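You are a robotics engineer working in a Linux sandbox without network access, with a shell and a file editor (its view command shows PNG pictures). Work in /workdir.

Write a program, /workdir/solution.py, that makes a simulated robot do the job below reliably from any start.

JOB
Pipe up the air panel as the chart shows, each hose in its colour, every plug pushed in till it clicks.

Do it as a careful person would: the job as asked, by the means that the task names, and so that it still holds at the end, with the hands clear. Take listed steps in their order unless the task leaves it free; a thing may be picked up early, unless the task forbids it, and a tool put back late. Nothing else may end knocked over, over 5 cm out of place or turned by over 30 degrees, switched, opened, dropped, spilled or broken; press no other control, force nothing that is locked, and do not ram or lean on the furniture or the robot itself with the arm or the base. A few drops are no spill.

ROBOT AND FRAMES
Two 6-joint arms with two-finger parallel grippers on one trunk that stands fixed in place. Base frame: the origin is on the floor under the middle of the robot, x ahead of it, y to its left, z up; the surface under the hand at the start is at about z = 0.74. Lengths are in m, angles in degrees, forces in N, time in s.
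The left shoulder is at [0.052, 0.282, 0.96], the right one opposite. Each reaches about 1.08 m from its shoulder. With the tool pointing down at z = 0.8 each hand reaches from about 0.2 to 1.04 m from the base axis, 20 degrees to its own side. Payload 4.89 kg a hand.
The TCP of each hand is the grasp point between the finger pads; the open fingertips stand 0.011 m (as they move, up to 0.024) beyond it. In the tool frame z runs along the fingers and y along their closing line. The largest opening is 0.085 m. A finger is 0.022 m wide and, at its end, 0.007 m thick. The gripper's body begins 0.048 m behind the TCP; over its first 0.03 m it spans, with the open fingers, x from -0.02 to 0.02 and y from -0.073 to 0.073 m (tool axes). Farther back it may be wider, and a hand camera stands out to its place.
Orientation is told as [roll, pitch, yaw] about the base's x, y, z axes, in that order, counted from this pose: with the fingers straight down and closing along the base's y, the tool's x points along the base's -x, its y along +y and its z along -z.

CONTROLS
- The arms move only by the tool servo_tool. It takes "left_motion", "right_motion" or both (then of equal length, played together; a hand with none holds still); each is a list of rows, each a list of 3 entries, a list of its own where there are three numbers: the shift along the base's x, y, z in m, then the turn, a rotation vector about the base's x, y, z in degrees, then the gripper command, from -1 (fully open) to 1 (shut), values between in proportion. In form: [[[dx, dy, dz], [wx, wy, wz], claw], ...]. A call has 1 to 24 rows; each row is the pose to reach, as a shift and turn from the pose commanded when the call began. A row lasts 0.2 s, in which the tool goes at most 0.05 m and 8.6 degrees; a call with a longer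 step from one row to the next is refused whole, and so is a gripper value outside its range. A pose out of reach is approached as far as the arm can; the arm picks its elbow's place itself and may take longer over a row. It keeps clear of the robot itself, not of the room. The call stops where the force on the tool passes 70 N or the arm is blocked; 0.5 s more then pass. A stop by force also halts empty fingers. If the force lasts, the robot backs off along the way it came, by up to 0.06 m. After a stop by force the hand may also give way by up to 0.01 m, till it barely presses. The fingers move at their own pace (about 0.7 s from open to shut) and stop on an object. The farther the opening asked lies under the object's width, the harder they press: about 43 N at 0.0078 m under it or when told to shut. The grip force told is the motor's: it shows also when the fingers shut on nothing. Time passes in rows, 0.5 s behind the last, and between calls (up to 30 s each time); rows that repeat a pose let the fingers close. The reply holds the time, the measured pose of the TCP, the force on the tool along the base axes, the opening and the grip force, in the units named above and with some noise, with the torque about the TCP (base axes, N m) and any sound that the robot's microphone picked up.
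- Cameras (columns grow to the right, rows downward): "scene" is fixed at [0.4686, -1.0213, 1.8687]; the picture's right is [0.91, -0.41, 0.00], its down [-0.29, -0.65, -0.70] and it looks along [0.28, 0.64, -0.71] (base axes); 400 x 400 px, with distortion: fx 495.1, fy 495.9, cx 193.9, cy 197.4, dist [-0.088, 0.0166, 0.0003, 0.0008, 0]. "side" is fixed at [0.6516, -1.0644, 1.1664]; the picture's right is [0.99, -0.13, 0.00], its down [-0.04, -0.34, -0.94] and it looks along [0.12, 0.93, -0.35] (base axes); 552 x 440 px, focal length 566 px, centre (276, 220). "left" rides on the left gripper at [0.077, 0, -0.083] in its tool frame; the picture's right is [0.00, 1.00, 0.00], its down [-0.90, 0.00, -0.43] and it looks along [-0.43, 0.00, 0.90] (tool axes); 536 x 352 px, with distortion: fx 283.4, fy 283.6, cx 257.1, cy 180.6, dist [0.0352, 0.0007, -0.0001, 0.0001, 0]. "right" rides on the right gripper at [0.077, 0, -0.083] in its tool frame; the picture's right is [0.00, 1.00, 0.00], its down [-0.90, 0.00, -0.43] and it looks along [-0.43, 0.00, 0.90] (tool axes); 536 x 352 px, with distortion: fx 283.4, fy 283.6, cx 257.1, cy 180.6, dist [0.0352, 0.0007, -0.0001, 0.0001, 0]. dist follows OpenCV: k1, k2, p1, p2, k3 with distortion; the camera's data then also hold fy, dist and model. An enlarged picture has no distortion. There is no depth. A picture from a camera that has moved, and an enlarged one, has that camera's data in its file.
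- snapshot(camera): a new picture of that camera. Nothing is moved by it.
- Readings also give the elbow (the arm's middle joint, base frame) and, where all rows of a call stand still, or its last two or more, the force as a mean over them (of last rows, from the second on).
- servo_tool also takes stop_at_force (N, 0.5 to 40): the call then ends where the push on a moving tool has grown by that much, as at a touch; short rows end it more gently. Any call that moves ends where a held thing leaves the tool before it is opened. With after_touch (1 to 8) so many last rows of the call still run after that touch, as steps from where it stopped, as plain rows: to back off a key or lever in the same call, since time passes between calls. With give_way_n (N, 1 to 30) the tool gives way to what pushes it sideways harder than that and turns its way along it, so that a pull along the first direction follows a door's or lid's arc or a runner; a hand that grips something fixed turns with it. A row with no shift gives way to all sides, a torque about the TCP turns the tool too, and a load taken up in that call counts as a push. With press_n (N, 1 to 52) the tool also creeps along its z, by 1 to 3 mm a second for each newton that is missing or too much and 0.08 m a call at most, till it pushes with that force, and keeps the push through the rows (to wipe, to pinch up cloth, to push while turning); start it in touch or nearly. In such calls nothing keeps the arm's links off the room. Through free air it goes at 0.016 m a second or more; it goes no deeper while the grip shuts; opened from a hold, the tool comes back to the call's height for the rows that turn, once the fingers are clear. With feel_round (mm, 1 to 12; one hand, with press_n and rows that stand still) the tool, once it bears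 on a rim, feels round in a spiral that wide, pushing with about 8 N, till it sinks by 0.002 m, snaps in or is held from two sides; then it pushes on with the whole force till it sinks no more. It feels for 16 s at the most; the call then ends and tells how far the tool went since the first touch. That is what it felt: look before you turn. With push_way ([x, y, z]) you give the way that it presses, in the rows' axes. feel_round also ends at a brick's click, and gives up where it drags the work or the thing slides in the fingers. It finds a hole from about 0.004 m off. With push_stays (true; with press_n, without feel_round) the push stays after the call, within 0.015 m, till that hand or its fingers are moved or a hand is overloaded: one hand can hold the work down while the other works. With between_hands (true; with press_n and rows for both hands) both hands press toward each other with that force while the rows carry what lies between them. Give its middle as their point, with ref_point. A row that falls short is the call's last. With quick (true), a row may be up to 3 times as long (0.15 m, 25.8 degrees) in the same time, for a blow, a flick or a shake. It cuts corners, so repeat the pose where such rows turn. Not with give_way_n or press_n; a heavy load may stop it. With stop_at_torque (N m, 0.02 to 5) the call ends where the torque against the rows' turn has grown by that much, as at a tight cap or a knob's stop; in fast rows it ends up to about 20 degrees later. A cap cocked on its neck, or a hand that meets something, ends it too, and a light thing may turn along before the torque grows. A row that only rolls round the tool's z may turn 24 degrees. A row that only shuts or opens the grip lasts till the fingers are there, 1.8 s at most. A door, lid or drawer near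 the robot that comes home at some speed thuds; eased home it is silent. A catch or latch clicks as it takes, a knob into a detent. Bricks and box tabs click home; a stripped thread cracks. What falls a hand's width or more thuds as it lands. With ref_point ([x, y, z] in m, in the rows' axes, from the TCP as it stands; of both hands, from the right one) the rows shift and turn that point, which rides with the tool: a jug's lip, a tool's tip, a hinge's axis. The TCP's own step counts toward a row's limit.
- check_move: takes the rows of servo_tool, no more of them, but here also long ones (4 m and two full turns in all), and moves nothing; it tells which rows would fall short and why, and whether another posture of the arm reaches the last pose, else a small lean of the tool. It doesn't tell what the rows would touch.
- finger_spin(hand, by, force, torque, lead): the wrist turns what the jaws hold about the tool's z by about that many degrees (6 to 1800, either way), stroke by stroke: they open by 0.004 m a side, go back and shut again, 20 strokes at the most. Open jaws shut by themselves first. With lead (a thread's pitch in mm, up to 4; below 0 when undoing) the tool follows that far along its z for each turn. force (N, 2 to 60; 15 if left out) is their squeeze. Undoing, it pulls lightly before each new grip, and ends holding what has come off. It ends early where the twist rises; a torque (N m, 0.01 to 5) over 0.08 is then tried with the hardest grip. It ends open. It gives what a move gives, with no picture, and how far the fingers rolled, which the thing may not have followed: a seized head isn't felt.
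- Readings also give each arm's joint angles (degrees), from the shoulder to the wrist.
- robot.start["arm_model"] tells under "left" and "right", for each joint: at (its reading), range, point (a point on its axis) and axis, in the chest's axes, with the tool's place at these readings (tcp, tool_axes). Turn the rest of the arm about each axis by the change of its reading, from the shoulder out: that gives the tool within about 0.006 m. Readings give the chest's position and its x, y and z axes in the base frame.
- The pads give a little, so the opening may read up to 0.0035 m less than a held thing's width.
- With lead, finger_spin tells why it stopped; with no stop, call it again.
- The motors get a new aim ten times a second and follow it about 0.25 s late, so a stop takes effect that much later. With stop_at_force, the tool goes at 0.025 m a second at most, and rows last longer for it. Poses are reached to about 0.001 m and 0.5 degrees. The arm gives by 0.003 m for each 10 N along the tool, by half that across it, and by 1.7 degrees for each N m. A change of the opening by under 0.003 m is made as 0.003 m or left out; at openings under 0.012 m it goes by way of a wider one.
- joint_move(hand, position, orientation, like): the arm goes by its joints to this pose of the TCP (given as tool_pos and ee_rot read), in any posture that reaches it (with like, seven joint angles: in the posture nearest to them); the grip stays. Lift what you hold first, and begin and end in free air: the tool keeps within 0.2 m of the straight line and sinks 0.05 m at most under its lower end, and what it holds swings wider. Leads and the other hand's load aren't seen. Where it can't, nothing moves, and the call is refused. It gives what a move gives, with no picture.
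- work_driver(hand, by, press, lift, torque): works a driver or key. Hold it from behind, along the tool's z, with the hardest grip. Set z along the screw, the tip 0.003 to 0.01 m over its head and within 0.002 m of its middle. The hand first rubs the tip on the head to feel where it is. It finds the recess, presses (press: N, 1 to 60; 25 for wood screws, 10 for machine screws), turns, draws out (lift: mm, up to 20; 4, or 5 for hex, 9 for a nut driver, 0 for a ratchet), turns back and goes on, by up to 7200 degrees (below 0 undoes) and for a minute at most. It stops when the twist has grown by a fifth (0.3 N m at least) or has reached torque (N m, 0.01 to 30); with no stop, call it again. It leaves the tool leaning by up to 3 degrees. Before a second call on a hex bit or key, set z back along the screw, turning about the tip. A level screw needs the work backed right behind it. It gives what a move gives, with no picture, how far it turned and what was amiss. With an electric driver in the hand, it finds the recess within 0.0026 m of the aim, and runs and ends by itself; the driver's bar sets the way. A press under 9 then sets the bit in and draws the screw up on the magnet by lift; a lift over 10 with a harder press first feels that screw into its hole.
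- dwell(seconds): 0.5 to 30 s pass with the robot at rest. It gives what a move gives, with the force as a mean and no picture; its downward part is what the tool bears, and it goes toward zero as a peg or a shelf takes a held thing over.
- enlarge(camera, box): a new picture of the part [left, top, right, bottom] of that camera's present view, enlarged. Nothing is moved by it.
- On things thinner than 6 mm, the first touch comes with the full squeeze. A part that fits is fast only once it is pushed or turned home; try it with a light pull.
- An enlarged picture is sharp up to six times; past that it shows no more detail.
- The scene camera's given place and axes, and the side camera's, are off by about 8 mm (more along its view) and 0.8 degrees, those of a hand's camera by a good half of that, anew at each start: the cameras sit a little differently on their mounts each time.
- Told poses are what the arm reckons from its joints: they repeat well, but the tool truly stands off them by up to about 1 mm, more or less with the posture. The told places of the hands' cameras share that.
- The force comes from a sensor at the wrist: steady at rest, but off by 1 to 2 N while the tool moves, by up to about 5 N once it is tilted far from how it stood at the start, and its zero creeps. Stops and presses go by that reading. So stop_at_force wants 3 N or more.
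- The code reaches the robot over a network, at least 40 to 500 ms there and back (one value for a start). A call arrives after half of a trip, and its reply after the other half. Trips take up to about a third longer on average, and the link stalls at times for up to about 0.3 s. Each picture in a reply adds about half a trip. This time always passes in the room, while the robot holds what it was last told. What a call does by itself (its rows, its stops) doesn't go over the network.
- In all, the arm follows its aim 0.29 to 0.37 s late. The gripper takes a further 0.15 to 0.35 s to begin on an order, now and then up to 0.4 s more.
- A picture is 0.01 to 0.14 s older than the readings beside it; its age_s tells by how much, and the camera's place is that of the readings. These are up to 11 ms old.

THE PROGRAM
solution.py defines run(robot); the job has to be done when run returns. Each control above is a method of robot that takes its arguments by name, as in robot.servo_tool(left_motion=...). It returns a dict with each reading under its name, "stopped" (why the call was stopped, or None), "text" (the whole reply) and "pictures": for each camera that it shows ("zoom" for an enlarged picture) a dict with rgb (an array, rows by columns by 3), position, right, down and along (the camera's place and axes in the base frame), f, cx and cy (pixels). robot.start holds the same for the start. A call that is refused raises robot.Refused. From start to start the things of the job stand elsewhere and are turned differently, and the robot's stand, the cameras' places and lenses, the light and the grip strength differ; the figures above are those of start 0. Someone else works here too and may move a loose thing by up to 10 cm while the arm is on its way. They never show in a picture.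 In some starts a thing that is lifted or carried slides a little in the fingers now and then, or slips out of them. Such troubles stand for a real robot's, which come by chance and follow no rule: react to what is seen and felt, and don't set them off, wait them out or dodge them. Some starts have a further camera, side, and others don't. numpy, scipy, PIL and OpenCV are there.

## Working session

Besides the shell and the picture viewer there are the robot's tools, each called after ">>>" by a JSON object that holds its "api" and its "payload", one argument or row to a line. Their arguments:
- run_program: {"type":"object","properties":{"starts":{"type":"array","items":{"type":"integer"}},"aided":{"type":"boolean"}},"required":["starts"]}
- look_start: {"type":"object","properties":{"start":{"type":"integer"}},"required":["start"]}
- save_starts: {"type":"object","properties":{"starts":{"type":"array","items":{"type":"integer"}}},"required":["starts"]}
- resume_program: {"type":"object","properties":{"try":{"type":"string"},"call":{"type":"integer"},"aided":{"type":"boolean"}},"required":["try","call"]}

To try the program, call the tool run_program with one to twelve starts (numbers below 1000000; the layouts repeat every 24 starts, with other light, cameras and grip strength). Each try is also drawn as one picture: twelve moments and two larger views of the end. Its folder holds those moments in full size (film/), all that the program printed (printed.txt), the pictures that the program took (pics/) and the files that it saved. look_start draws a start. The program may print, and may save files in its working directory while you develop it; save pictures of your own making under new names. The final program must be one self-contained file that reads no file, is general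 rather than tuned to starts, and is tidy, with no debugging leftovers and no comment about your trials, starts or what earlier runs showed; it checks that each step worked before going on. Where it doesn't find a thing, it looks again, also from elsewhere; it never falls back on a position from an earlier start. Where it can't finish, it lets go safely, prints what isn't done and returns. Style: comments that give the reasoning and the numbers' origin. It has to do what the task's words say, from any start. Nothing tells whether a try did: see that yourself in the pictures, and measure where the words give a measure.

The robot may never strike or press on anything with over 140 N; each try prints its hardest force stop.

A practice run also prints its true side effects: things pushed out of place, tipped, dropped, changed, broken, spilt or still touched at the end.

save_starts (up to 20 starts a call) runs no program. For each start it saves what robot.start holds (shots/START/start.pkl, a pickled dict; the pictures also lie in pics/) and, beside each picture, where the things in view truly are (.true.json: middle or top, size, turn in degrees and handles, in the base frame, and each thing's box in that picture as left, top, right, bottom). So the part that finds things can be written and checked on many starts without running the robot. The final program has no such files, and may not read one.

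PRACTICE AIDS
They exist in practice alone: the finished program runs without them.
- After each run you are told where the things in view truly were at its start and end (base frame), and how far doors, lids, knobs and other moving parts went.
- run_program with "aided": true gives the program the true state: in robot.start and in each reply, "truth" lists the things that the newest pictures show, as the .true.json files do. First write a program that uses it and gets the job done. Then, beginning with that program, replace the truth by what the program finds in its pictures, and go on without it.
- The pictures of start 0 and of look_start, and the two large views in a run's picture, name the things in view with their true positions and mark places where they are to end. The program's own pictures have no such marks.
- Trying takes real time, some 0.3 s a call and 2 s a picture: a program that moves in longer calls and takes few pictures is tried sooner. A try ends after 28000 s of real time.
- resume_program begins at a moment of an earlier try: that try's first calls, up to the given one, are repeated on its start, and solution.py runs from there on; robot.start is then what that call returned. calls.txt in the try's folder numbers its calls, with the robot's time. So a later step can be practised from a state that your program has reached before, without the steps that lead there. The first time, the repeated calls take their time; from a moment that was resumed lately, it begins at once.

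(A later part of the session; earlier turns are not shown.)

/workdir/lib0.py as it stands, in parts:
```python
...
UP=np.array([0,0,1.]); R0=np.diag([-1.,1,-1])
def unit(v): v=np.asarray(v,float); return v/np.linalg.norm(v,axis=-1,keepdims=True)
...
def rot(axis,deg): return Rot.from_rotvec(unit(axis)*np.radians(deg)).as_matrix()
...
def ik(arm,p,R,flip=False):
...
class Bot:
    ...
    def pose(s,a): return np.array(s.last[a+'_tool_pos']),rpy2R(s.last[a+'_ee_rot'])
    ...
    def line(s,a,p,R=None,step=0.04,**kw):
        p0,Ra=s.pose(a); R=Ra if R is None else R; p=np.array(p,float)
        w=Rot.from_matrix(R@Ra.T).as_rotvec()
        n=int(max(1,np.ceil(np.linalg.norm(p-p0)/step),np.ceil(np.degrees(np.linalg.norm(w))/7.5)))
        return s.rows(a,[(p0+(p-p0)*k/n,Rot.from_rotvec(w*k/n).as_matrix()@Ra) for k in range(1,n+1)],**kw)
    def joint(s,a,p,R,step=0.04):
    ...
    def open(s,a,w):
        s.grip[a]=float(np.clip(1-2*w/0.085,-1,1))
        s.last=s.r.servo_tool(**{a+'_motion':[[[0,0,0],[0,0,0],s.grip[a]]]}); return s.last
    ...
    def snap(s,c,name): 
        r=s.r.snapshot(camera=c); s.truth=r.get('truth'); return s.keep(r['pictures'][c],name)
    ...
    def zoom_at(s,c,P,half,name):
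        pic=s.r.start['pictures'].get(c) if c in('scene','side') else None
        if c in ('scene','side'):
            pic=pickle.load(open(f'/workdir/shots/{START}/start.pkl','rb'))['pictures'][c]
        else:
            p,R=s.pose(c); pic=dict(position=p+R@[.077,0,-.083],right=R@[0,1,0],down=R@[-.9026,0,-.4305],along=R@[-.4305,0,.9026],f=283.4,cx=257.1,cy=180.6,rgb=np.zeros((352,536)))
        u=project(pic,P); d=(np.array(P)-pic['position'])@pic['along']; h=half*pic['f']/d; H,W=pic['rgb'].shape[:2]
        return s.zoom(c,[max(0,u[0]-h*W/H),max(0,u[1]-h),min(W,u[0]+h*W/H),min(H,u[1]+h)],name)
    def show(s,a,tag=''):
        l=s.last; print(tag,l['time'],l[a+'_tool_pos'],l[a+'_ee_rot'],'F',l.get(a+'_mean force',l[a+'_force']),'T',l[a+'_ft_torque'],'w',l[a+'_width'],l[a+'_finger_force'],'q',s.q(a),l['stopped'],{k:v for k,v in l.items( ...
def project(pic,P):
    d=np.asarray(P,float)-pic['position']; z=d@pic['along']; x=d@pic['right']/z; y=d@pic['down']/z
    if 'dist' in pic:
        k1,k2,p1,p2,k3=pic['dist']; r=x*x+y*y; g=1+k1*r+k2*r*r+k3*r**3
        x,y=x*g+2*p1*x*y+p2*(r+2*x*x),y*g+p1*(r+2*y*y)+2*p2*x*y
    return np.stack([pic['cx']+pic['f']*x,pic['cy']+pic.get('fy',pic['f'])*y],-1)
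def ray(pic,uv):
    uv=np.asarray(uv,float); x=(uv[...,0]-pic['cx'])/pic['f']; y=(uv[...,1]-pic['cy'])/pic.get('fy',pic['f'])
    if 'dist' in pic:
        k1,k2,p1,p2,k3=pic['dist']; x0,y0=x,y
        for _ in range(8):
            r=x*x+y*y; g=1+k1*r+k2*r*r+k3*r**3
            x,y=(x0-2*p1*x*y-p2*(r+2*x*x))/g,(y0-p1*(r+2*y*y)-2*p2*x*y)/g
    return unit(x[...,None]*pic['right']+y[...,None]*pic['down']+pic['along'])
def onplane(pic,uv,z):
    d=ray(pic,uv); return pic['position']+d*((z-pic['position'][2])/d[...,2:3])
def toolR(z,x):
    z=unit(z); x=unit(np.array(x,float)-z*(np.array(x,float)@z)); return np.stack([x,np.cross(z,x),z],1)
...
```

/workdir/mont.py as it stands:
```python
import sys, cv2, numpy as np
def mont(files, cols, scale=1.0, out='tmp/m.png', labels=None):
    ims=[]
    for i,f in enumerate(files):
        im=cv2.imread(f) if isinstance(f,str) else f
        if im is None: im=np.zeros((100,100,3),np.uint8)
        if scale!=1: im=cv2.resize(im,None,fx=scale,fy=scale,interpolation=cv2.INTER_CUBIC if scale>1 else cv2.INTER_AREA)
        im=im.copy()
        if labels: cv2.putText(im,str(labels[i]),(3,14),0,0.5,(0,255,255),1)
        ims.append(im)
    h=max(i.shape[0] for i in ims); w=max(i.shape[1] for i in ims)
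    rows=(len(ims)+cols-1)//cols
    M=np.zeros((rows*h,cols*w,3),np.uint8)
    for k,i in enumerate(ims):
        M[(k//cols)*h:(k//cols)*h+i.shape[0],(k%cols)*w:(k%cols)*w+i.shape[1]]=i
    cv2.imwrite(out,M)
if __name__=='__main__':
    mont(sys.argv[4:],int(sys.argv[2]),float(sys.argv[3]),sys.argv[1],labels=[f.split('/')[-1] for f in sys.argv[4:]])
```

View /workdir/tmp/a.png

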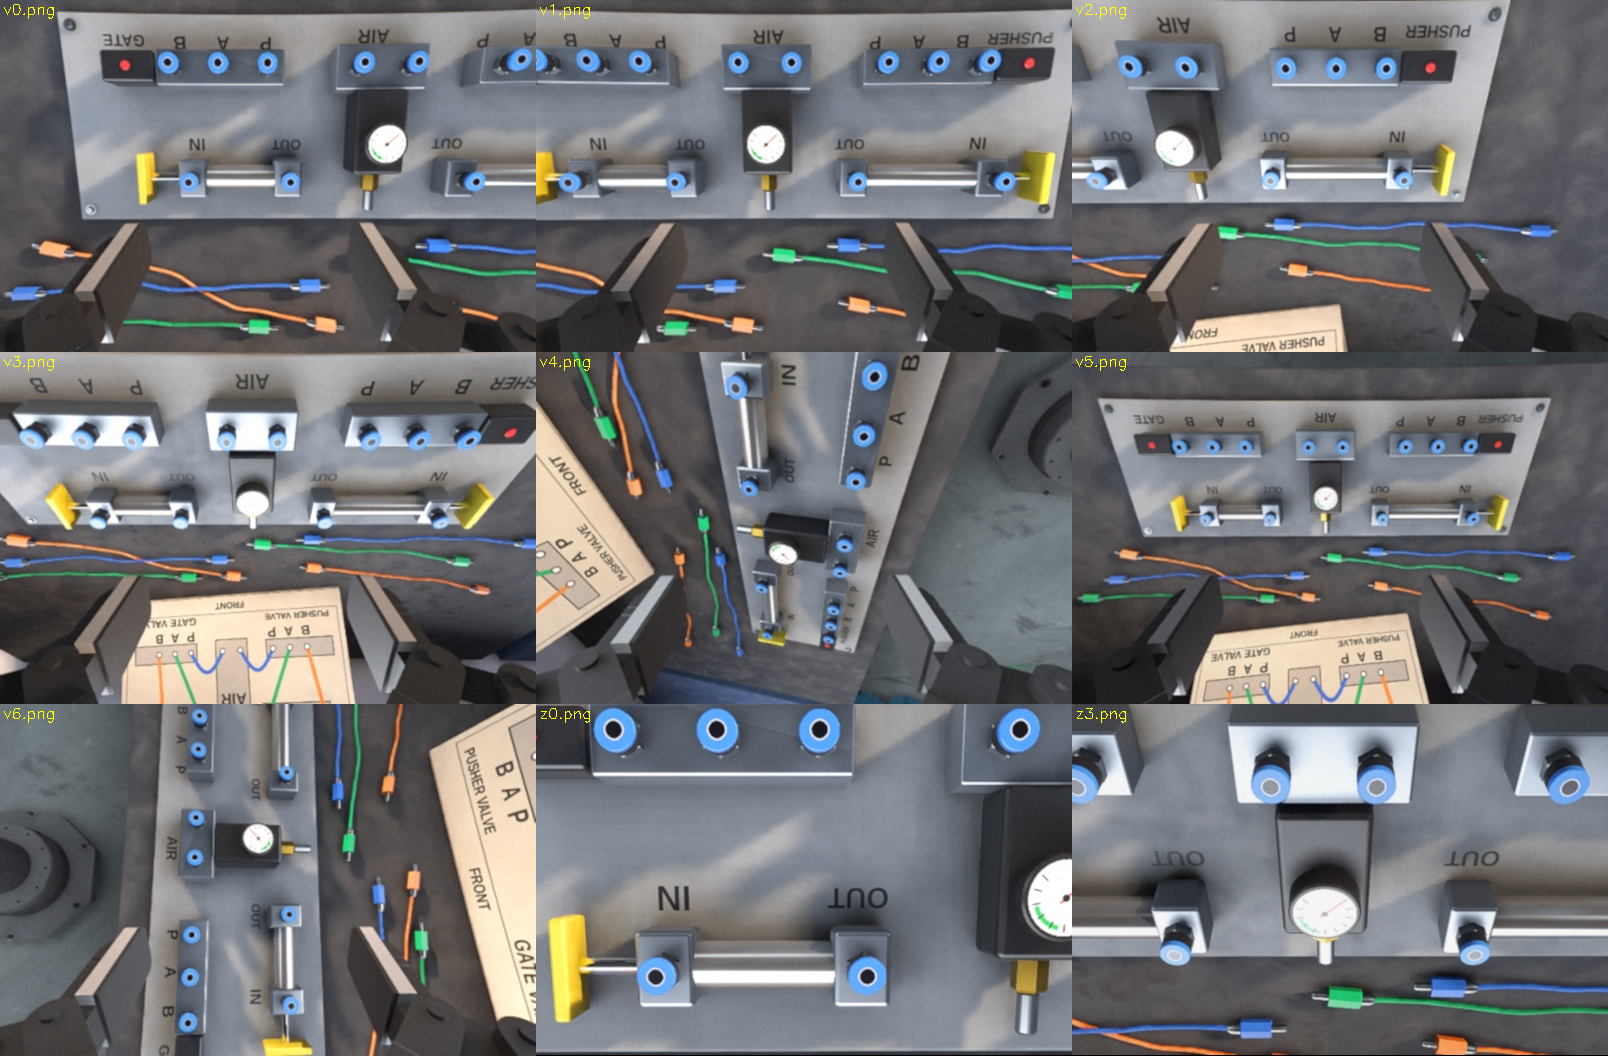

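View /workdir/tmp/b.png

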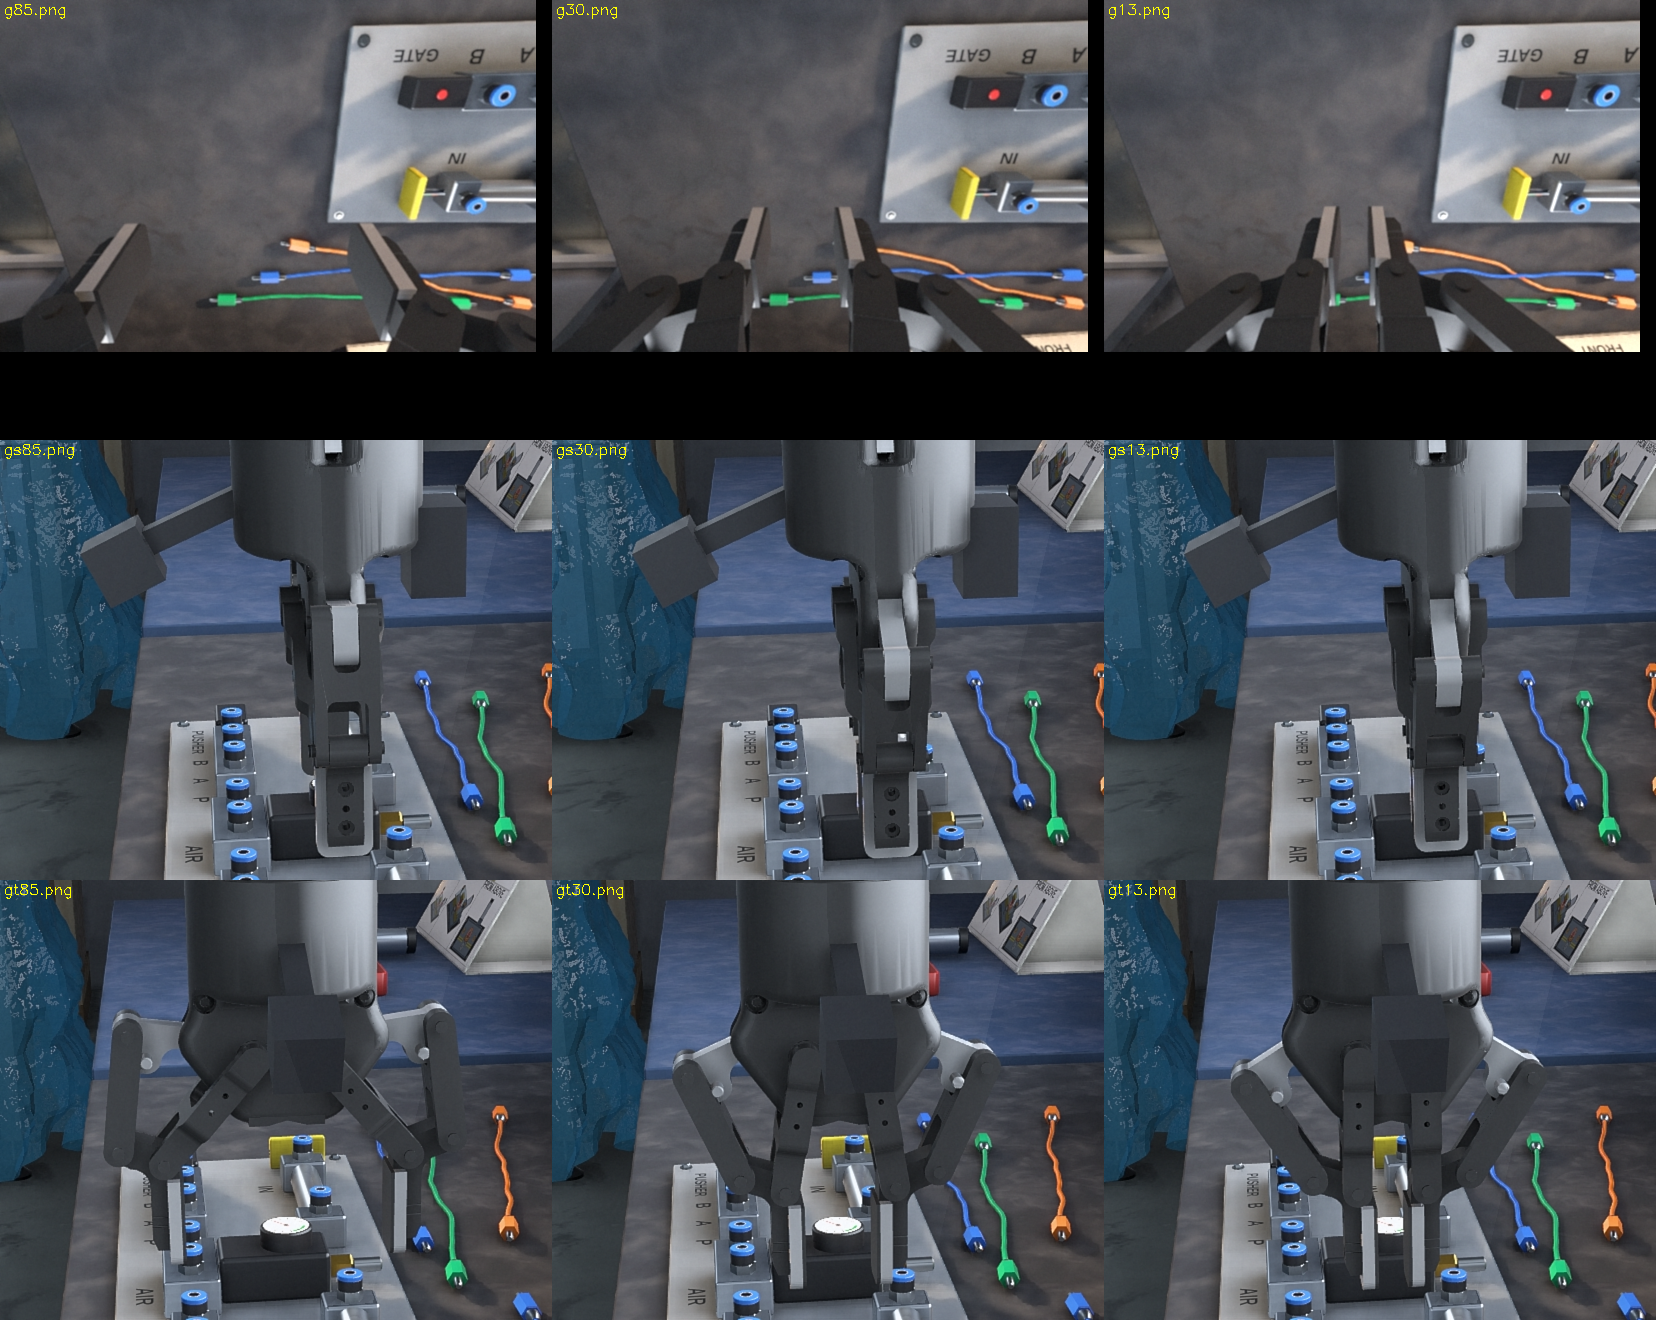

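```bash
cd /workdir; cat > t1.py <<'EOF'
from lib0 import *
from scipy.optimize import least_squares
np.set_printoptions(precision=4,suppress=True,linewidth=160)
D='runs/004_start0/'
pics={n:pickle.load(open(D+n+'.pkl','rb')) for n in [f'{c}{i}' for c in 'vz' for i in range(7)]}
def rings(pic):
    im=pic['rgb'].astype(np.float32); R,G,B=im[...,0],im[...,1],im[...,2]
    m=((B-R)>70)&(G>R+25)&(G>0.6*B)
    cs,_=cv2.findContours(m.astype(np.uint8),cv2.RETR_EXTERNAL,cv2.CHAIN_APPROX_NONE); out=[]
    for c in cs:
        if len(c)<20 or c.min()<1 or c[:,0,0].max()>534 or c[:,0,1].max()>im.shape[0]-2: continue
        mm=np.zeros(m.shape,np.uint8); cv2.drawContours(mm,[c],-1,1,-1)
        hole=cv2.erode(mm,np.ones((3,3)))&~m
        if hole.sum()<4: continue
        w=np.clip(90-(B-R),0,60)*cv2.dilate(hole.astype(np.uint8),np.ones((3,3)))
        y,x=np.mgrid[:m.shape[0],:m.shape[1]]
        out.append(((w*x).sum()/w.sum(),(w*y).sum()/w.sum(),cv2.fitEllipse(c)[1],cv2.minEnclosingCircle(np.argwhere(hole).astype(np.float32))[1]))
    return out
obs=[]; P=[]
for n,p in pics.items():
    for r in rings(p):
        X=onplane(p,np.array(r[:2]),0.79)
        d=[np.linalg.norm(X-q) for q in P]
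        if d and min(d)<0.018: k=int(np.argmin(d))
        else: P.append(X); k=len(P)-1
        obs.append((n,k,np.array(r[:2])))
        if n=='z0': print(np.array(r[2])*((X-p['position'])@p['along'])/p['f'], 2*r[3]*((X-p['position'])@p['along'])/p['f'])
print(len(P),len(obs))
def fix(p,c):
    p=dict(p); C=np.stack([p['right'],p['down'],p['along']],1); p['position']=p['position']+C@c[:3]; C=C@Rot.from_rotvec(c[3:6]).as_matrix(); p['right'],p['down'],p['along']=C.T; return p
def res(x):
    Q=x[6:].reshape(-1,3); pp={n:fix(p,x[:6]) for n,p in pics.items()}
    return np.concatenate([(project(pp[n],Q[k])-u)*283/pp[n]['f'] for n,k,u in obs]+[x[:3]/.005*.3,x[3:6]/.008*.3])
s=least_squares(res,np.r_[np.zeros(6),np.ravel(P)],loss='soft_l1',f_scale=.3)
print(s.x[:6]); Q=s.x[6:].reshape(-1,3); print(Q[np.lexsort((Q[:,1],Q[:,0]>.72))])
r=s.fun[:-6].reshape(-1,2)
for n in pics: 
    i=[j for j,o in enumerate(obs) if o[0]==n]
    if i: print(n,len(i),r[i].mean(0),r[i].std(0))
pickle.dump((s.x[:6],Q),open('tmp/cal0.pkl','wb'))
# ortho views
p={n:fix(q,s.x[:6]) for n,q in pics.items()}
def tri(l):
    A=0;b=0
    for n,u in l:
        d=ray(p[n],np.array(u,float)); M=np.eye(3)-np.outer(d,d); A=A+M; b=b+M@p[n]['position']
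    return np.linalg.solve(A,b)
print('gauge',tri([('v0',(387,143)),('v1',(229,144)),('v2',(102,148)),('v3',(253,150)),('v4',(247,201)),('v6',(257,134))]))
print('red',tri([('v0',(125,65)),('v5',(80,92))]),tri([('v1',(493,63)),('v2',(358,68)),('v3',(511,81))]))
for n,u in [('v0',(57,11)),('v0',(82,219)),('v2',(438,0)),('v2',(393,203)),('v5',(27,46)),('v5',(479,46)),('v5',(437,184)),('v5',(71,186))]: print(n,onplane(p[n],np.array(u,float),.746))
print('yellow',tri([('v0',(145,153)),('v5',(104,143)),('v3',(55,133))]),tri([('v0',(146,203)),('v5',(109,178))]))
print('inlet',tri([('v0',(366,209)),('v1',(233,209)),('v2',(130,197)),('v6',(310,145))]))
print('airblock',tri([('v0',(336,45)),('v1',(187,45)),('v3',(207,60))]),tri([('v0',(429,87)),('v1',(274,88)),('v3',(296,97))]))
print('chart',tri([('v2',(267,305)),('v3',(340,235)),('v5',(336,262)),('v4',(118,219))]))
EOF
python3 t1.py
```

```text
[0.0171 0.0172] 0.008261921600932627
[0.0169 0.0172] 0.008258663950102094
[0.0169 0.0191] 0.008830507370981155
[0.0171 0.0185] 0.008699394187831767
[0.0171 0.0186] 0.008826999659842448
[0.0172 0.0191] 0.008825735628152332
97 97/workdir/t1.py:17: RuntimeWarning: invalid value encountered in scalar divide
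  out.append(((w*x).sum()/w.sum(),(w*y).sum()/w.sum(),cv2.fitEllipse(c)[1],cv2.minEnclosingCircle(np.argwhere(hole).astype(np.float32))[1]))
Traceback (most recent call last):
  File "/workdir/t1.py", line 34, in <module>
    s=least_squares(res,np.r_[np.zeros(6),np.ravel(P)],loss='soft_l1',f_scale=.3)
ValueError: Initial guess is outside of provided bounds
```

```bash
cd /workdir; sed -i 's/        y,x=np.mgrid/        if w.sum()<1: continue\n        y,x=np.mgrid/; s/w=np.clip(90-(B-R),0,60)/w=np.clip(130-(B-R),0,60)/' t1.py; python3 t1.py
```

```text
[0.0171 0.0172] 0.008261919481655881
[0.0169 0.0172] 0.008258684670929342
[0.0169 0.0191] 0.00883049919023037
[0.0171 0.0185] 0.008699377628895541
[0.0171 0.0186] 0.008826943845095973
[0.0172 0.0191] 0.008825708859392201
14 97
[ 0.0029  0.0044 -0.0034  0.0044  0.0063  0.0018]
[[ 0.6645 -0.2919  0.7933]
 [ 0.6646 -0.2489  0.7935]
 [ 0.6647 -0.2059  0.7938]
 [ 0.6649 -0.1219  0.794 ]
 [ 0.665  -0.076   0.7941]
 [ 0.665   0.0079  0.7942]
 [ 0.6651  0.0509  0.7942]
 [ 0.6652  0.0939  0.7941]
 [ 0.8696 -0.4391  0.7911]
 [ 0.7696 -0.279   0.7936]
 [ 0.8764 -0.2372  0.7886]
 [ 0.7697 -0.1841  0.7939]
 [ 0.77   -0.0142  0.7942]
 [ 0.7701  0.1206  0.7942]]
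v0 10 [-0.0454  0.1577] [0.0761 0.082 ]
v1 11 [0.1607 0.    ] [0.0628 0.0677]
v2 8 [-0.0324  0.0855] [0.0968 0.0408]
v3 4 [ 0.1858 -0.0788] [0.1083 0.0636]
v4 8 [0.199  0.0649] [0.1512 0.0903]
v5 11 [0.0068 0.0737] [0.134 0.138]
v6 10 [ 0.105  -0.0075] [0.0976 0.0848]
z0 6 [-0.2455 -0.0882] [0.0153 0.0576]
z1 4 [-0.0221 -0.1032] [0.0575 0.0559]
z2 5 [-0.1466 -0.0631] [0.0757 0.07  ]
z3 4 [ 0.0201 -0.1368] [0.0353 0.0332]
z4 4 [-0.0864 -0.0402] [0.0526 0.0263]
z5 8 [-0.1876 -0.0324] [0.0285 0.0472]
z6 4 [-0.0803 -0.2334] [0.0313 0.0553]
gauge [ 0.7344 -0.0991  0.7965]
red [ 0.6637 -0.3353  0.7759] [0.6655 0.1356 0.7818]
v0 [ 0.6094 -0.4077  0.746 ]
v0 [ 0.819  -0.4085  0.746 ]
v2 [0.6113 0.211  0.746 ]
v2 [0.8223 0.2134 0.746 ]
v5 [ 0.609  -0.4056  0.746 ]
v5 [0.611  0.2119 0.746 ]
v5 [0.8227 0.2145 0.746 ]
v5 [ 0.822  -0.4101  0.746 ]
yellow [ 0.7448 -0.3324  0.7533] [ 0.793  -0.3257  0.7772]
inlet [ 0.8044 -0.0998  0.7631]
airblock [ 0.6462 -0.1397  0.7727] [ 0.6834 -0.0565  0.7766]
chart [0.9979 0.0628 0.741 ]
```

```bash
cd /workdir; cat >> lib0.py <<'EOF'
def grasp_pose(G,a,phi,roll=0.,h=.0075):
    """G point on plug axis, a axis to the stem tip; returns tool pose and G in tool frame"""
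    a=unit(a); u=unit(UP-a*a[2]); u=rot(a,roll)@u; c,s=np.cos(np.radians(phi)),np.sin(np.radians(phi))
    R=toolR(a*c-u*s,a*s+u*c); g=np.array([-.011,0,.024])+R.T@u*h*.85
    return G-R@g,R,g
def insert_R(yaw,phi):
    d=np.array([np.cos(np.radians(yaw)),np.sin(np.radians(yaw)),0]); c,s=np.cos(np.radians(phi)),np.sin(np.radians(phi))
    return toolR(-UP*c+d*s,-UP*s-d*c)
EOF
cat > e.py <<'EOF'
def run(robot):
    b=Bot(robot); a='right'
    b.line('left',[.5,.5,1.1])
    C=np.array([.954,-.209,.7465]); ax=unit([0.017,1,0])
    p,R,g=grasp_pose(C-ax*.003,ax,42); print(p,g,ik(a,p,R))
    b.open(a,.03)
    b.joint(a,p+UP*.06,R); b.show(a); b.zoom_at(a,C,.03,'a0'); b.snap(a,'a1')
    b.line(a,p+UP*.005); b.line(a,p,stop_at_force=6); b.show(a);  b.zoom_at(a,C,.025,'a2'); b.zoom_at('side',C,.04,'a3')
    b.open(a,0); b.show(a); b.zoom_at(a,C,.025,'a4'); b.zoom_at('side',C,.04,'a5')
    b.line(a,p+UP*.1);  b.show(a); b.zoom_at(a,p+UP*.1+R@g,.025,'a6'); b.snap('side','a7')
    b.line(a,[.85,-.35,1.1]); b.show(a); b.snap('side','a8'); b.snap('side','a9');b.snap('side','b0'); print([t for t in b.truth if 'green' in t['name']])
    b.joint(a,[.75,-.35,1.0],insert_R(45,42)); b.show(a); b.snap('side','b1'); b.snap('side','b2'); b.snap('scene','b3'); 
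    p,R=b.pose(a); b.zoom_at(a,p+R@g,.025,'b4'); b.zoom_at('side',p+R@g,.04,'b5'); print([t for t in b.truth if 'green' in t['name']])
EOF
cat lib0.py e.py > solution.py
```

```text
(no output)
```

>>> {"api": "run_program", "payload": {
  "starts": [0],
  "aided": true
}}

```text
start 0: the program ran to its end; ended at 26 s after 25 calls; force stops 0; side effects: tube green gate a is still touched; picture: runs/005_start0/film.png
truly, at the start (base frame, m): blue air hose middle [0.857, 0.149, 0.743]; blue plug middle [0.852, -0.018, 0.746], turned -173.0 degrees; blue plug middle [0.862, 0.317, 0.746], turned -173.0 degrees; green air hose middle [0.886, 0.074, 0.743]; green plug middle [0.864, -0.092, 0.746], turned 180.0 degrees; green plug middle [0.908, 0.241, 0.746], turned 179.0 degrees; orange air hose middle [0.961, 0.16, 0.743]; orange plug middle [0.925, -0.005, 0.746], turned 178.0 degrees; orange plug middle [0.996, 0.324, 0.746], turned 177.0 degrees; blue air hose middle [0.904, -0.317, 0.744]; blue plug middle [0.902, -0.149, 0.746], turned -155.0 degrees; blue plug middle [0.907, -0.485, 0.746], turned 176.0 degrees; green air hose middle [0.95, -0.377, 0.743]; green plug middle [0.954, -0.209, 0.746], turned 179.0 degrees; green plug middle [0.947, -0.545, 0.746], turned 179.0 degrees; orange air hose middle [0.905, -0.29, 0.743]
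truly, at the end (base frame, m): blue air hose middle [0.857, 0.149, 0.743]; blue plug middle [0.852, -0.018, 0.746], turned -173.0 degrees; blue plug middle [0.862, 0.317, 0.746], turned -173.0 degrees; green air hose middle [0.886, 0.074, 0.743]; green plug middle [0.864, -0.092, 0.746], turned 180.0 degrees; green plug middle [0.908, 0.241, 0.746], turned 179.0 degrees; orange air hose middle [0.961, 0.16, 0.743]; orange plug middle [0.925, -0.005, 0.746], turned 178.0 degrees; orange plug middle [0.996, 0.324, 0.746], turned 177.0 degrees; blue air hose middle [0.903, -0.317, 0.744]; blue plug middle [0.902, -0.149, 0.746], turned -158.0 degrees; blue plug middle [0.906, -0.484, 0.746], turned 177.0 degrees; green air hose middle [0.807, -0.328, 0.923]; green plug middle [0.765, -0.336, 0.986], turned 43.0 degrees; green plug middle [0.823, -0.327, 0.759], turned -18.0 degrees; orange air hose middle [0.909, -0.288, 0.743]
{}
 13.4 [0.9528, -0.2229, 0.7669] [-0.5, 48.0, -91.1] F [-2.56, 0.82, 7.49] T [-0.04, 0.3, 0.13] w 0.0149 43.0 q [ -7.5  75.3  33.3 100.9  42.4  79.9] None {}
 15.4 [0.9548, -0.2219, 0.8618] [-0.1, 47.8, -90.9] F [0.3, 0.3, -0.4] T [0.02, 0.05, 0.0] w 0.0149 42.9 q [-7.4 69.4 31.2 93.3 42.6 80.2] None {}
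 18.6 [0.8501, -0.3499, 1.0997] [0.0, 48.0, -91.0] F [0.8, 0.6, -0.2] T [-0.02, 0.1, 0.06] w 0.0149 42.9 q [-17.6  44.3  41.6  68.3  44.6  65.9] None {}
[{'name': 'green air hose', 'centre': [0.886, 0.074, 0.743], 'corners': [[0.904, 0.215, 0.746], [0.867, -0.067, 0.746], [0.867, -0.067, 0.746], [0.904, 0.215, 0.746]], 'top_z': 0.746}, {'name': 'green plug', 'centre': [0.864, -0.092, 0.746], 'size': [0.013, 0.015, 0.036], 'yaw': 180.0, 'tilt': 90, 'foot_top_z': [0.74, 0.753]}, {'name': 'green plug', 'centre': [0.908, 0.241, 0.746], 'size': [0.013, 0.015, 0.036], 'yaw': 179.0, 'tilt': 90, 'foot_top_z': [0.74, 0.753]}, {'name': 'green air hose', 'centre': [0.86, -0.401, 0.957], 'corners': [[0.85, -0.362, 1.079], [0.85, -0.362, 1.079], [0.857, -0.409, 0.98], [0.874, -0.4, 0.817]], 'top_z': 1.079}, {'name': 'green plug', 'centre': [0.85, -0.336, 1.079], 'size': [0.013, 0.015, 0.036], 'yaw': 159.0, 'tilt': 91, 'foot_top_z': [1.072, 1.086]}, {'name': 'green plug', 'centre': [0.876, -0.396, 0.792], 'size': [0.013, 0.015, 0.036], 'yaw': -84.0, 'tilt': 9, 'foot_top_z': [0.772, 0.811]}]
 24.5 [0.7501, -0.3502, 1.0007] [0.3, -41.7, 44.7] F [0.8, 0.1, 1.0] T [-0.09, 0.22, 0.01] w 0.0149 42.9 q [-17.8  19.7 103.8 145.6  53.6 -55.3] None {}
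[{'name': 'green air hose', 'centre': [0.886, 0.074, 0.743], 'corners': [[0.904, 0.215, 0.746], [0.867, -0.067, 0.746], [0.867, -0.067, 0.746], [0.904, 0.215, 0.746]], 'top_z': 0.746}, {'name': 'green plug', 'centre': [0.864, -0.092, 0.746], 'size': [0.013, 0.015, 0.036], 'yaw': 180.0, 'tilt': 90, 'foot_top_z': [0.74, 0.753]}, {'name': 'green plug', 'centre': [0.908, 0.241, 0.746], 'size': [0.013, 0.015, 0.036], 'yaw': 179.0, 'tilt': 90, 'foot_top_z': [0.74, 0.753]}, {'name': 'green air hose', 'centre': [0.807, -0.328, 0.923], 'corners': [[0.823, -0.327, 0.785], [0.765, -0.336, 1.013], [0.765, -0.336, 1.013], [0.823, -0.327, 0.785]], 'top_z': 1.032}, {'name': 'green plug', 'centre': [0.765, -0.336, 0.986], 'size': [0.013, 0.015, 0.036], 'yaw': 43.0, 'tilt': 1, 'foot_top_z': [0.968, 1.005]}, {'name': 'green plug', 'centre': [0.823, -0.327, 0.759], 'size': [0.013, 0.015, 0.036], 'yaw': -18.0, 'tilt': 1, 'foot_top_z': [0.741, 0.777]}]
```

```bash
cd /workdir/runs/005_start0; head -8 printed.txt | cut -c1-250; python3 ../../mont.py ../../tmp/a.png 4 0.9 a?.png b?.png
```

```text
[ 0.95377096 -0.22247309  0.76435873] [-0.00626245  0.          0.01973429] [ -7.51639299  75.36098629  33.7747003  101.92366262  42.41275261
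  80.27423241]
 8.1 [0.9533, -0.2225, 0.8245] [0.2, 48.1, -90.6] F [0.2, 0.6, 1.1] T [-0.14, 0.02, -0.01] w 0.0297 0.2 q [-7.5 71.1 33.6 97.3 42.3 79.9] None {}
 11.1 [0.9535, -0.2229, 0.7669] [0.3, 48.3, -90.6] F [0.3, 0.9, 6.0] T [-0.07, 0.17, 0.05] w 0.03 0.8 q [ -7.6  75.2  33.8 101.7  42.2  79.9] None {}
 13.4 [0.9528, -0.2229, 0.7669] [-0.5, 48.0, -91.1] F [-2.56, 0.82, 7.49] T [-0.04, 0.3, 0.13] w 0.0149 43.0 q [ -7.5  75.3  33.3 100.9  42.4  79.9] None {}
 15.4 [0.9548, -0.2219, 0.8618] [-0.1, 47.8, -90.9] F [0.3, 0.3, -0.4] T [0.02, 0.05, 0.0] w 0.0149 42.9 q [-7.4 69.4 31.2 93.3 42.6 80.2] None {}
 18.6 [0.8501, -0.3499, 1.0997] [0.0, 48.0, -91.0] F [0.8, 0.6, -0.2] T [-0.02, 0.1, 0.06] w 0.0149 42.9 q [-17.6  44.3  41.6  68.3  44.6  65.9] None {}
[{'name': 'green air hose', 'centre': [0.886, 0.074, 0.743], 'corners': [[0.904, 0.215, 0.746], [0.867, -0.067, 0.746], [0.867, -0.067, 0.746], [0.904, 0.215, 0.746]], 'top_z': 0.746}, {'name': 'green plug', 'centre': [0.864, -0.092, 0.746], 'size': 
```

View /workdir/tmp/a.png

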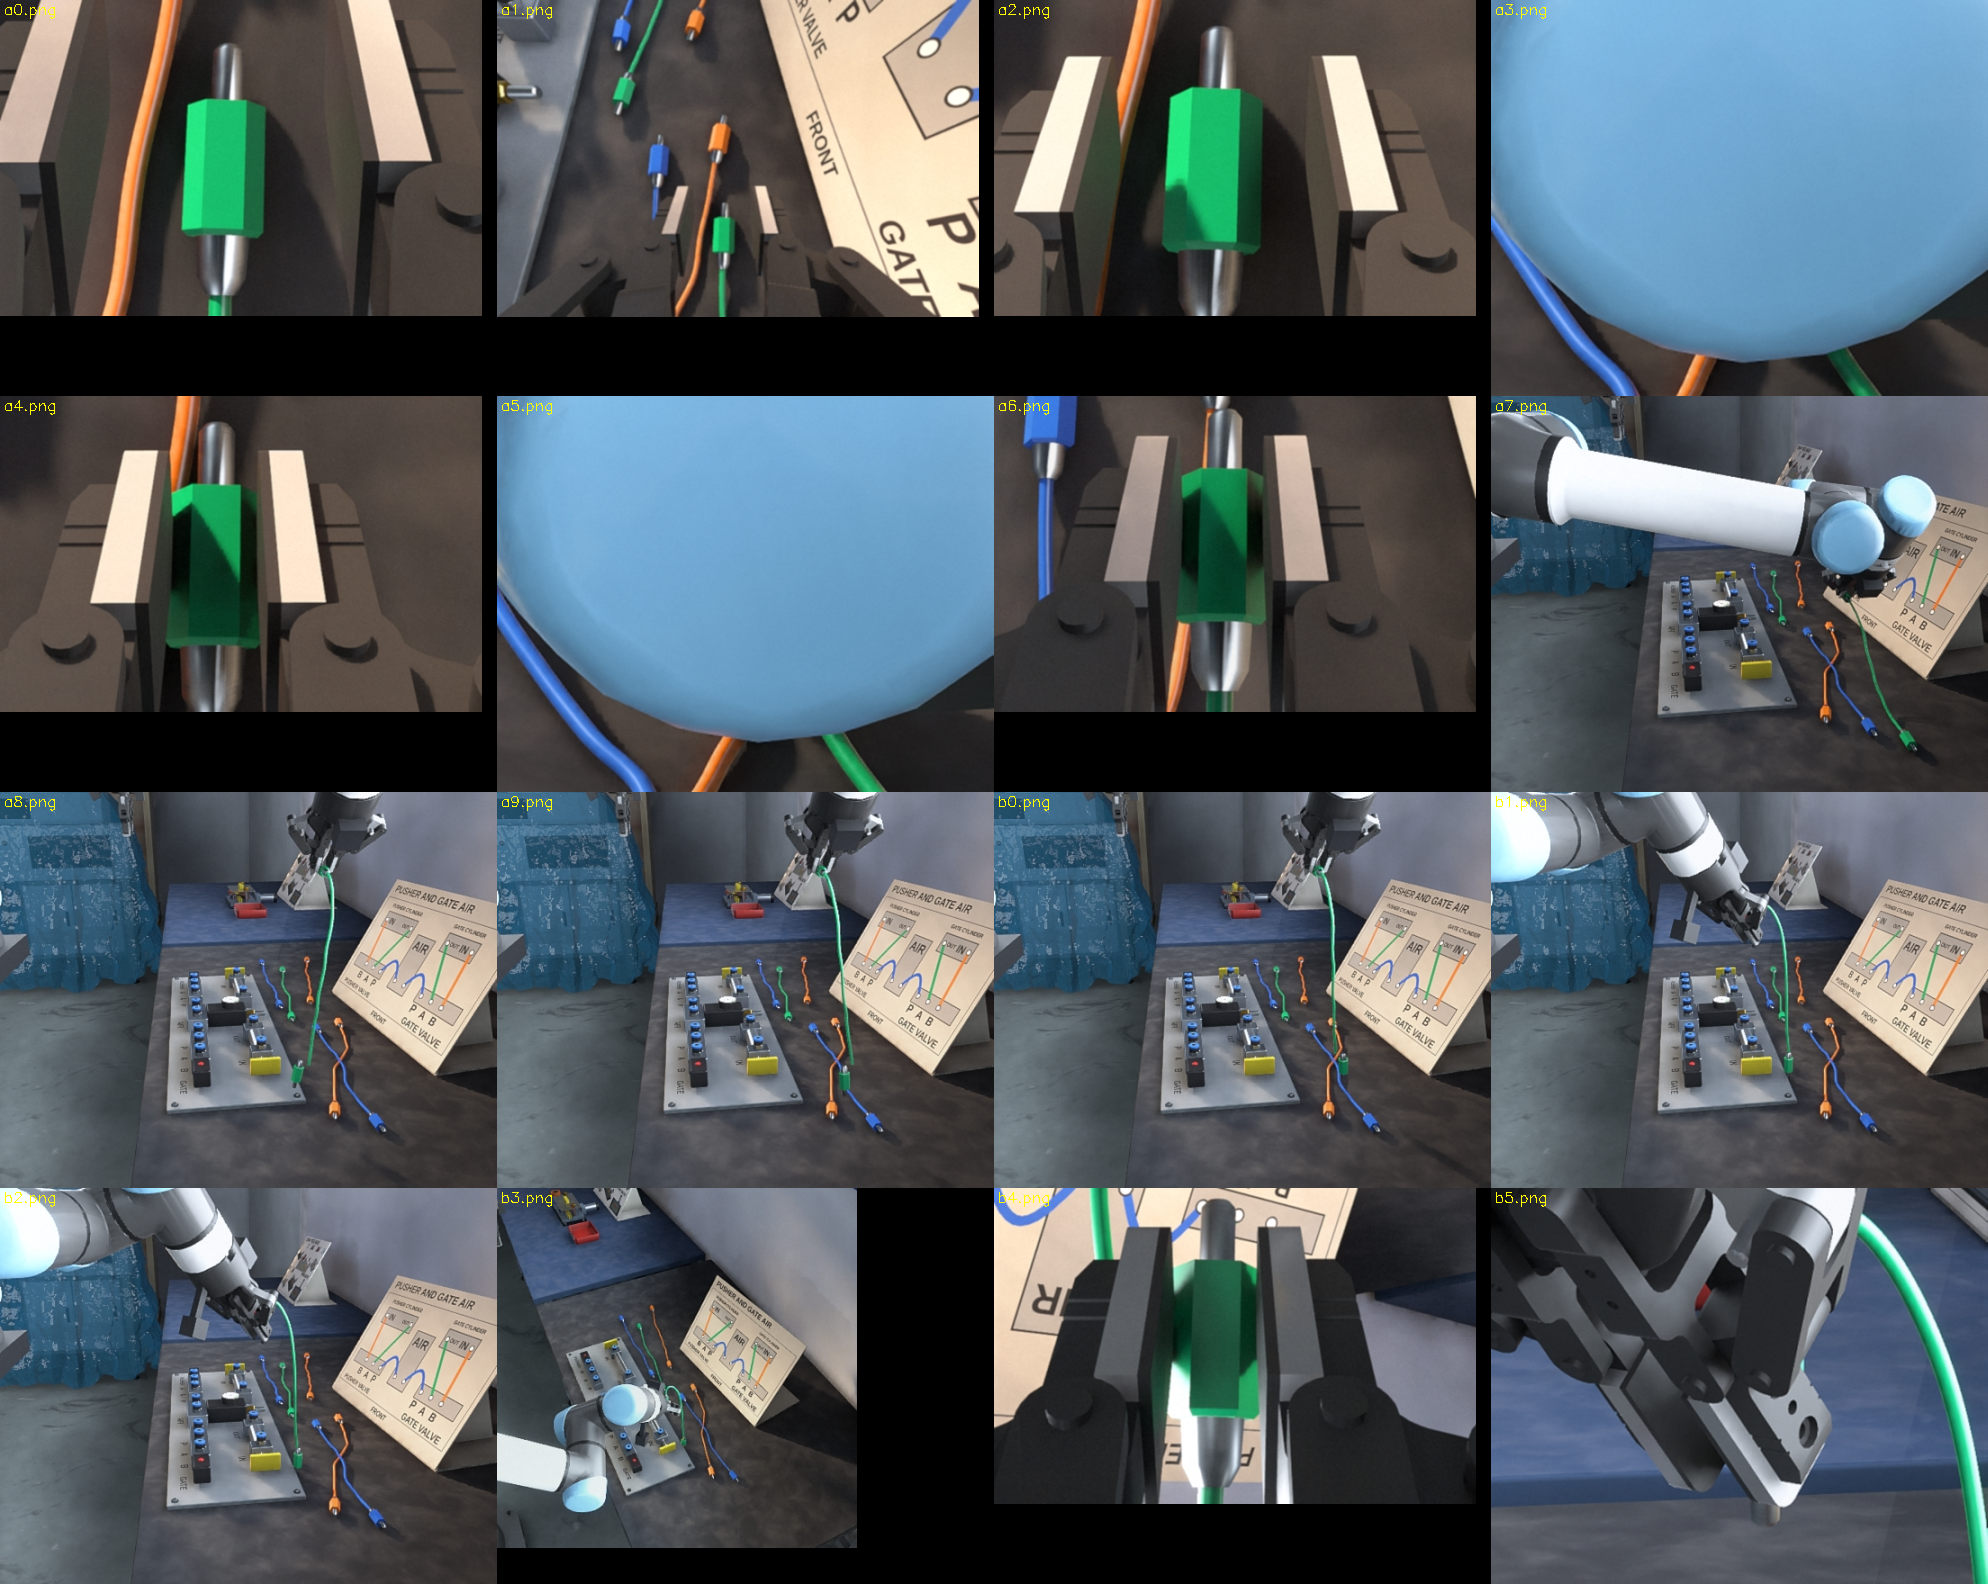

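```bash
cd /workdir; cat > e.py <<'EOF'
def run(robot):
    b=Bot(robot); a='right'
    b.line('left',[.5,.5,1.1])
    C=np.array([.954,-.209,.7465]); ax=unit([0.017,1,0])
    p,R,g=grasp_pose(C-ax*.010,ax,42); print(p,g,ik(a,p,R))
    b.open(a,.022)
    b.joint(a,p+UP*.04,R); b.show(a)
    b.line(a,p+UP*.005); b.line(a,p-UP*.004,stop_at_force=4); b.show(a)
    b.line(a,p); b.show(a)
    b.open(a,0); b.show(a); b.zoom_at(a,C,.025,'a4')
    b.line(a,p+UP*.1);  b.show(a)
    Ri=insert_R(45,42)
    b.joint(a,[.87,-.3,.95],Ri); b.show(a); b.snap('side','b1')
    port=np.array([.7697,-.1841,.794])
    b.line(a,port+UP*.04-Ri@g); b.last=robot.dwell(seconds=.5); b.show(a); b.snap('side','b2'); b.zoom_at(a,port+UP*.02,.03,'b3'); b.zoom_at('side',port+UP*.02,.04,'b4')
    p,R=b.pose(a); print([t for t in b.truth if 'green plug' in t['name']], p+R@g)
EOF
cat lib0.py e.py > solution.py
```

```text
(no output)
```

>>> {"api": "run_program", "payload": {
  "starts": [0],
  "aided": true
}}

```text
start 0: the program ran to its end; ended at 25 s after 16 calls; force stops 0; side effects: tube green gate a is still touched; picture: runs/006_start0/film.png
truly, at the start (base frame, m): blue air hose middle [0.857, 0.149, 0.743]; blue plug middle [0.852, -0.018, 0.746], turned -173.0 degrees; blue plug middle [0.862, 0.317, 0.746], turned -173.0 degrees; green air hose middle [0.886, 0.074, 0.743]; green plug middle [0.864, -0.092, 0.746], turned 180.0 degrees; green plug middle [0.908, 0.241, 0.746], turned 179.0 degrees; orange air hose middle [0.961, 0.16, 0.743]; orange plug middle [0.925, -0.005, 0.746], turned 178.0 degrees; orange plug middle [0.996, 0.324, 0.746], turned 177.0 degrees; blue air hose middle [0.904, -0.317, 0.744]; blue plug middle [0.902, -0.149,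 0.746], turned -155.0 degrees; blue plug middle [0.907, -0.485, 0.746], turned 176.0 degrees; green air hose middle [0.95, -0.377, 0.743]; green plug middle [0.954, -0.209, 0.746], turned 179.0 degrees; green plug middle [0.947, -0.545, 0.746], turned 179.0 degrees; orange air hose middle [0.905, -0.29, 0.743]
truly, at the end (base frame, m): blue air hose middle [0.857, 0.149, 0.743]; blue plug middle [0.852, -0.018, 0.746], turned -173.0 degrees; blue plug middle [0.862, 0.317, 0.746], turned -173.0 degrees; green air hose middle [0.886, 0.074, 0.743]; green plug middle [0.864, -0.092, 0.746], turned 180.0 degrees; green plug middle [0.908, 0.241, 0.746], turned 179.0 degrees; orange air hose middle [0.961, 0.16, 0.743]; orange plug middle [0.925, -0.005, 0.746], turned 178.0 degrees; orange plug middle [0.996, 0.324, 0.746], turned 177.0 degrees; blue air hose middle [0.904, -0.317, 0.744]; blue plug middle [0.902, -0.149, 0.746], turned -155.0 degrees; blue plug middle [0.907, -0.485, 0.746], turned 176.0 degrees; green air hose middle [0.846, -0.257, 0.827]; green plug middle [0.77, -0.183, 0.824], turned 44.0 degrees; green plug middle [0.936, -0.369, 0.748], turned -133.0 degrees; orange air hose middle [0.905, -0.29, 0.743]
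[ 0.95365197 -0.22947208  0.76435873] [-0.00626245  0.          0.01973429] [ -7.96865273  75.26578971  33.84428376 101.4076711   42.47145033
  79.60973018]
 8.2 [0.9535, -0.2297, 0.8046] [-0.1, 47.9, -91.0] F [0.2, 0.9, 0.7] T [-0.13, 0.02, -0.01] w 0.0224 0.2 q [-8.  72.4 33.6 98.2 42.6 79.5] None {}
STOP stopped in row 1 (right hand): the force on the tool changed by as much as was asked; the commanded pose now lies on the row's line, as far along as the tool got
 10.7 [0.9536, -0.2292, 0.7672] [-0.1, 48.0, -91.0] F [1.0, 1.2, 2.3] T [-0.02, 0.13, 0.05] w 0.0224 0.0 q [ -8.   75.2  33.6 101.   42.4  79.5] stopped in row 1 (right hand): the force on the tool changed by as much as was asked; the commanded pose now lies on the row's line, as far along as the tool got {}
 11.8 [0.9536, -0.2292, 0.7668] [-0.1, 48.1, -91.0] F [0.3, 1.2, 6.0] T [0.01, 0.19, 0.04] w 0.0224 0.4 q [ -8.   75.2  33.6 100.9  42.4  79.5] None {}
 13.3 [0.9535, -0.2297, 0.7657] [-0.1, 48.2, -90.9] F [-0.46, 0.84, 5.94] T [-0.11, 0.12, 0.08] w 0.0149 42.9 q [ -8.   75.3  33.6 100.9  42.3  79.4] None {}
 15.1 [0.9542, -0.2298, 0.8629] [-0.1, 48.1, -91.0] F [1.2, 0.7, 0.1] T [-0.08, 0.12, 0.07] w 0.0149 43.0 q [-8.  69.2 31.5 92.8 42.4 79.4] None {}
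 20.1 [0.8704, -0.2998, 0.9497] [0.2, -41.8, 44.8] F [0.9, -0.4, 1.1] T [-0.03, 0.22, 0.04] w 0.0151 42.7 q [-10.6  38.1  84.1 149.1  56.6 -47.2] None {}
 23.5 [0.7565, -0.1972, 0.8447] [0.2, -41.8, 44.7] F [0.57, 0.16, 1.5] T [-0.16, 0.2, -0.03] w 0.0151 42.8 q [ -2.5  38.4 106.1 175.8  60.5 -38.9] None {}
[{'name': 'green plug', 'centre': [0.864, -0.092, 0.746], 'size': [0.013, 0.015, 0.036], 'yaw': 180.0, 'tilt': 90, 'foot_top_z': [0.74, 0.753]}, {'name': 'green plug', 'centre': [0.908, 0.241, 0.746], 'size': [0.013, 0.015, 0.036], 'yaw': 179.0, 'tilt': 90, 'foot_top_z': [0.74, 0.753]}, {'name': 'green plug', 'centre': [0.77, -0.183, 0.824], 'size': [0.013, 0.015, 0.036], 'yaw': 44.0, 'tilt': 2, 'foot_top_z': [0.806, 0.842]}, {'name': 'green plug', 'centre': [0.936, -0.369, 0.748], 'size': [0.013, 0.015, 0.036], 'yaw': -133.0, 'tilt': 71, 'foot_top_z': [0.733, 0.763]}] [ 0.7691194  -0.18461515  0.83416278]
```

```bash
cd /workdir/runs/006_start0; head -4 printed.txt | cut -c1-250; tail -3 calls.txt; python3 ../../mont.py ../../tmp/a.png 3 1 a?.png b?.png
```

```text
[ 0.95365197 -0.22947208  0.76435873] [-0.00626245  0.          0.01973429] [ -7.96865273  75.26578971  33.84428376 101.4076711   42.47145033
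  79.60973018]
 8.2 [0.9535, -0.2297, 0.8046] [-0.1, 47.9, -91.0] F [0.2, 0.9, 0.7] T [-0.13, 0.02, -0.01] w 0.0224 0.2 q [-8.  72.4 33.6 98.2 42.6 79.5] None {}
STOP stopped in row 1 (right hand): the force on the tool changed by as much as was asked; the commanded pose now lies on the row's line, as far along as the tool got
14 23.7 s snapshot
15 24.0 s enlarge
16 24.3 s enlarge
```

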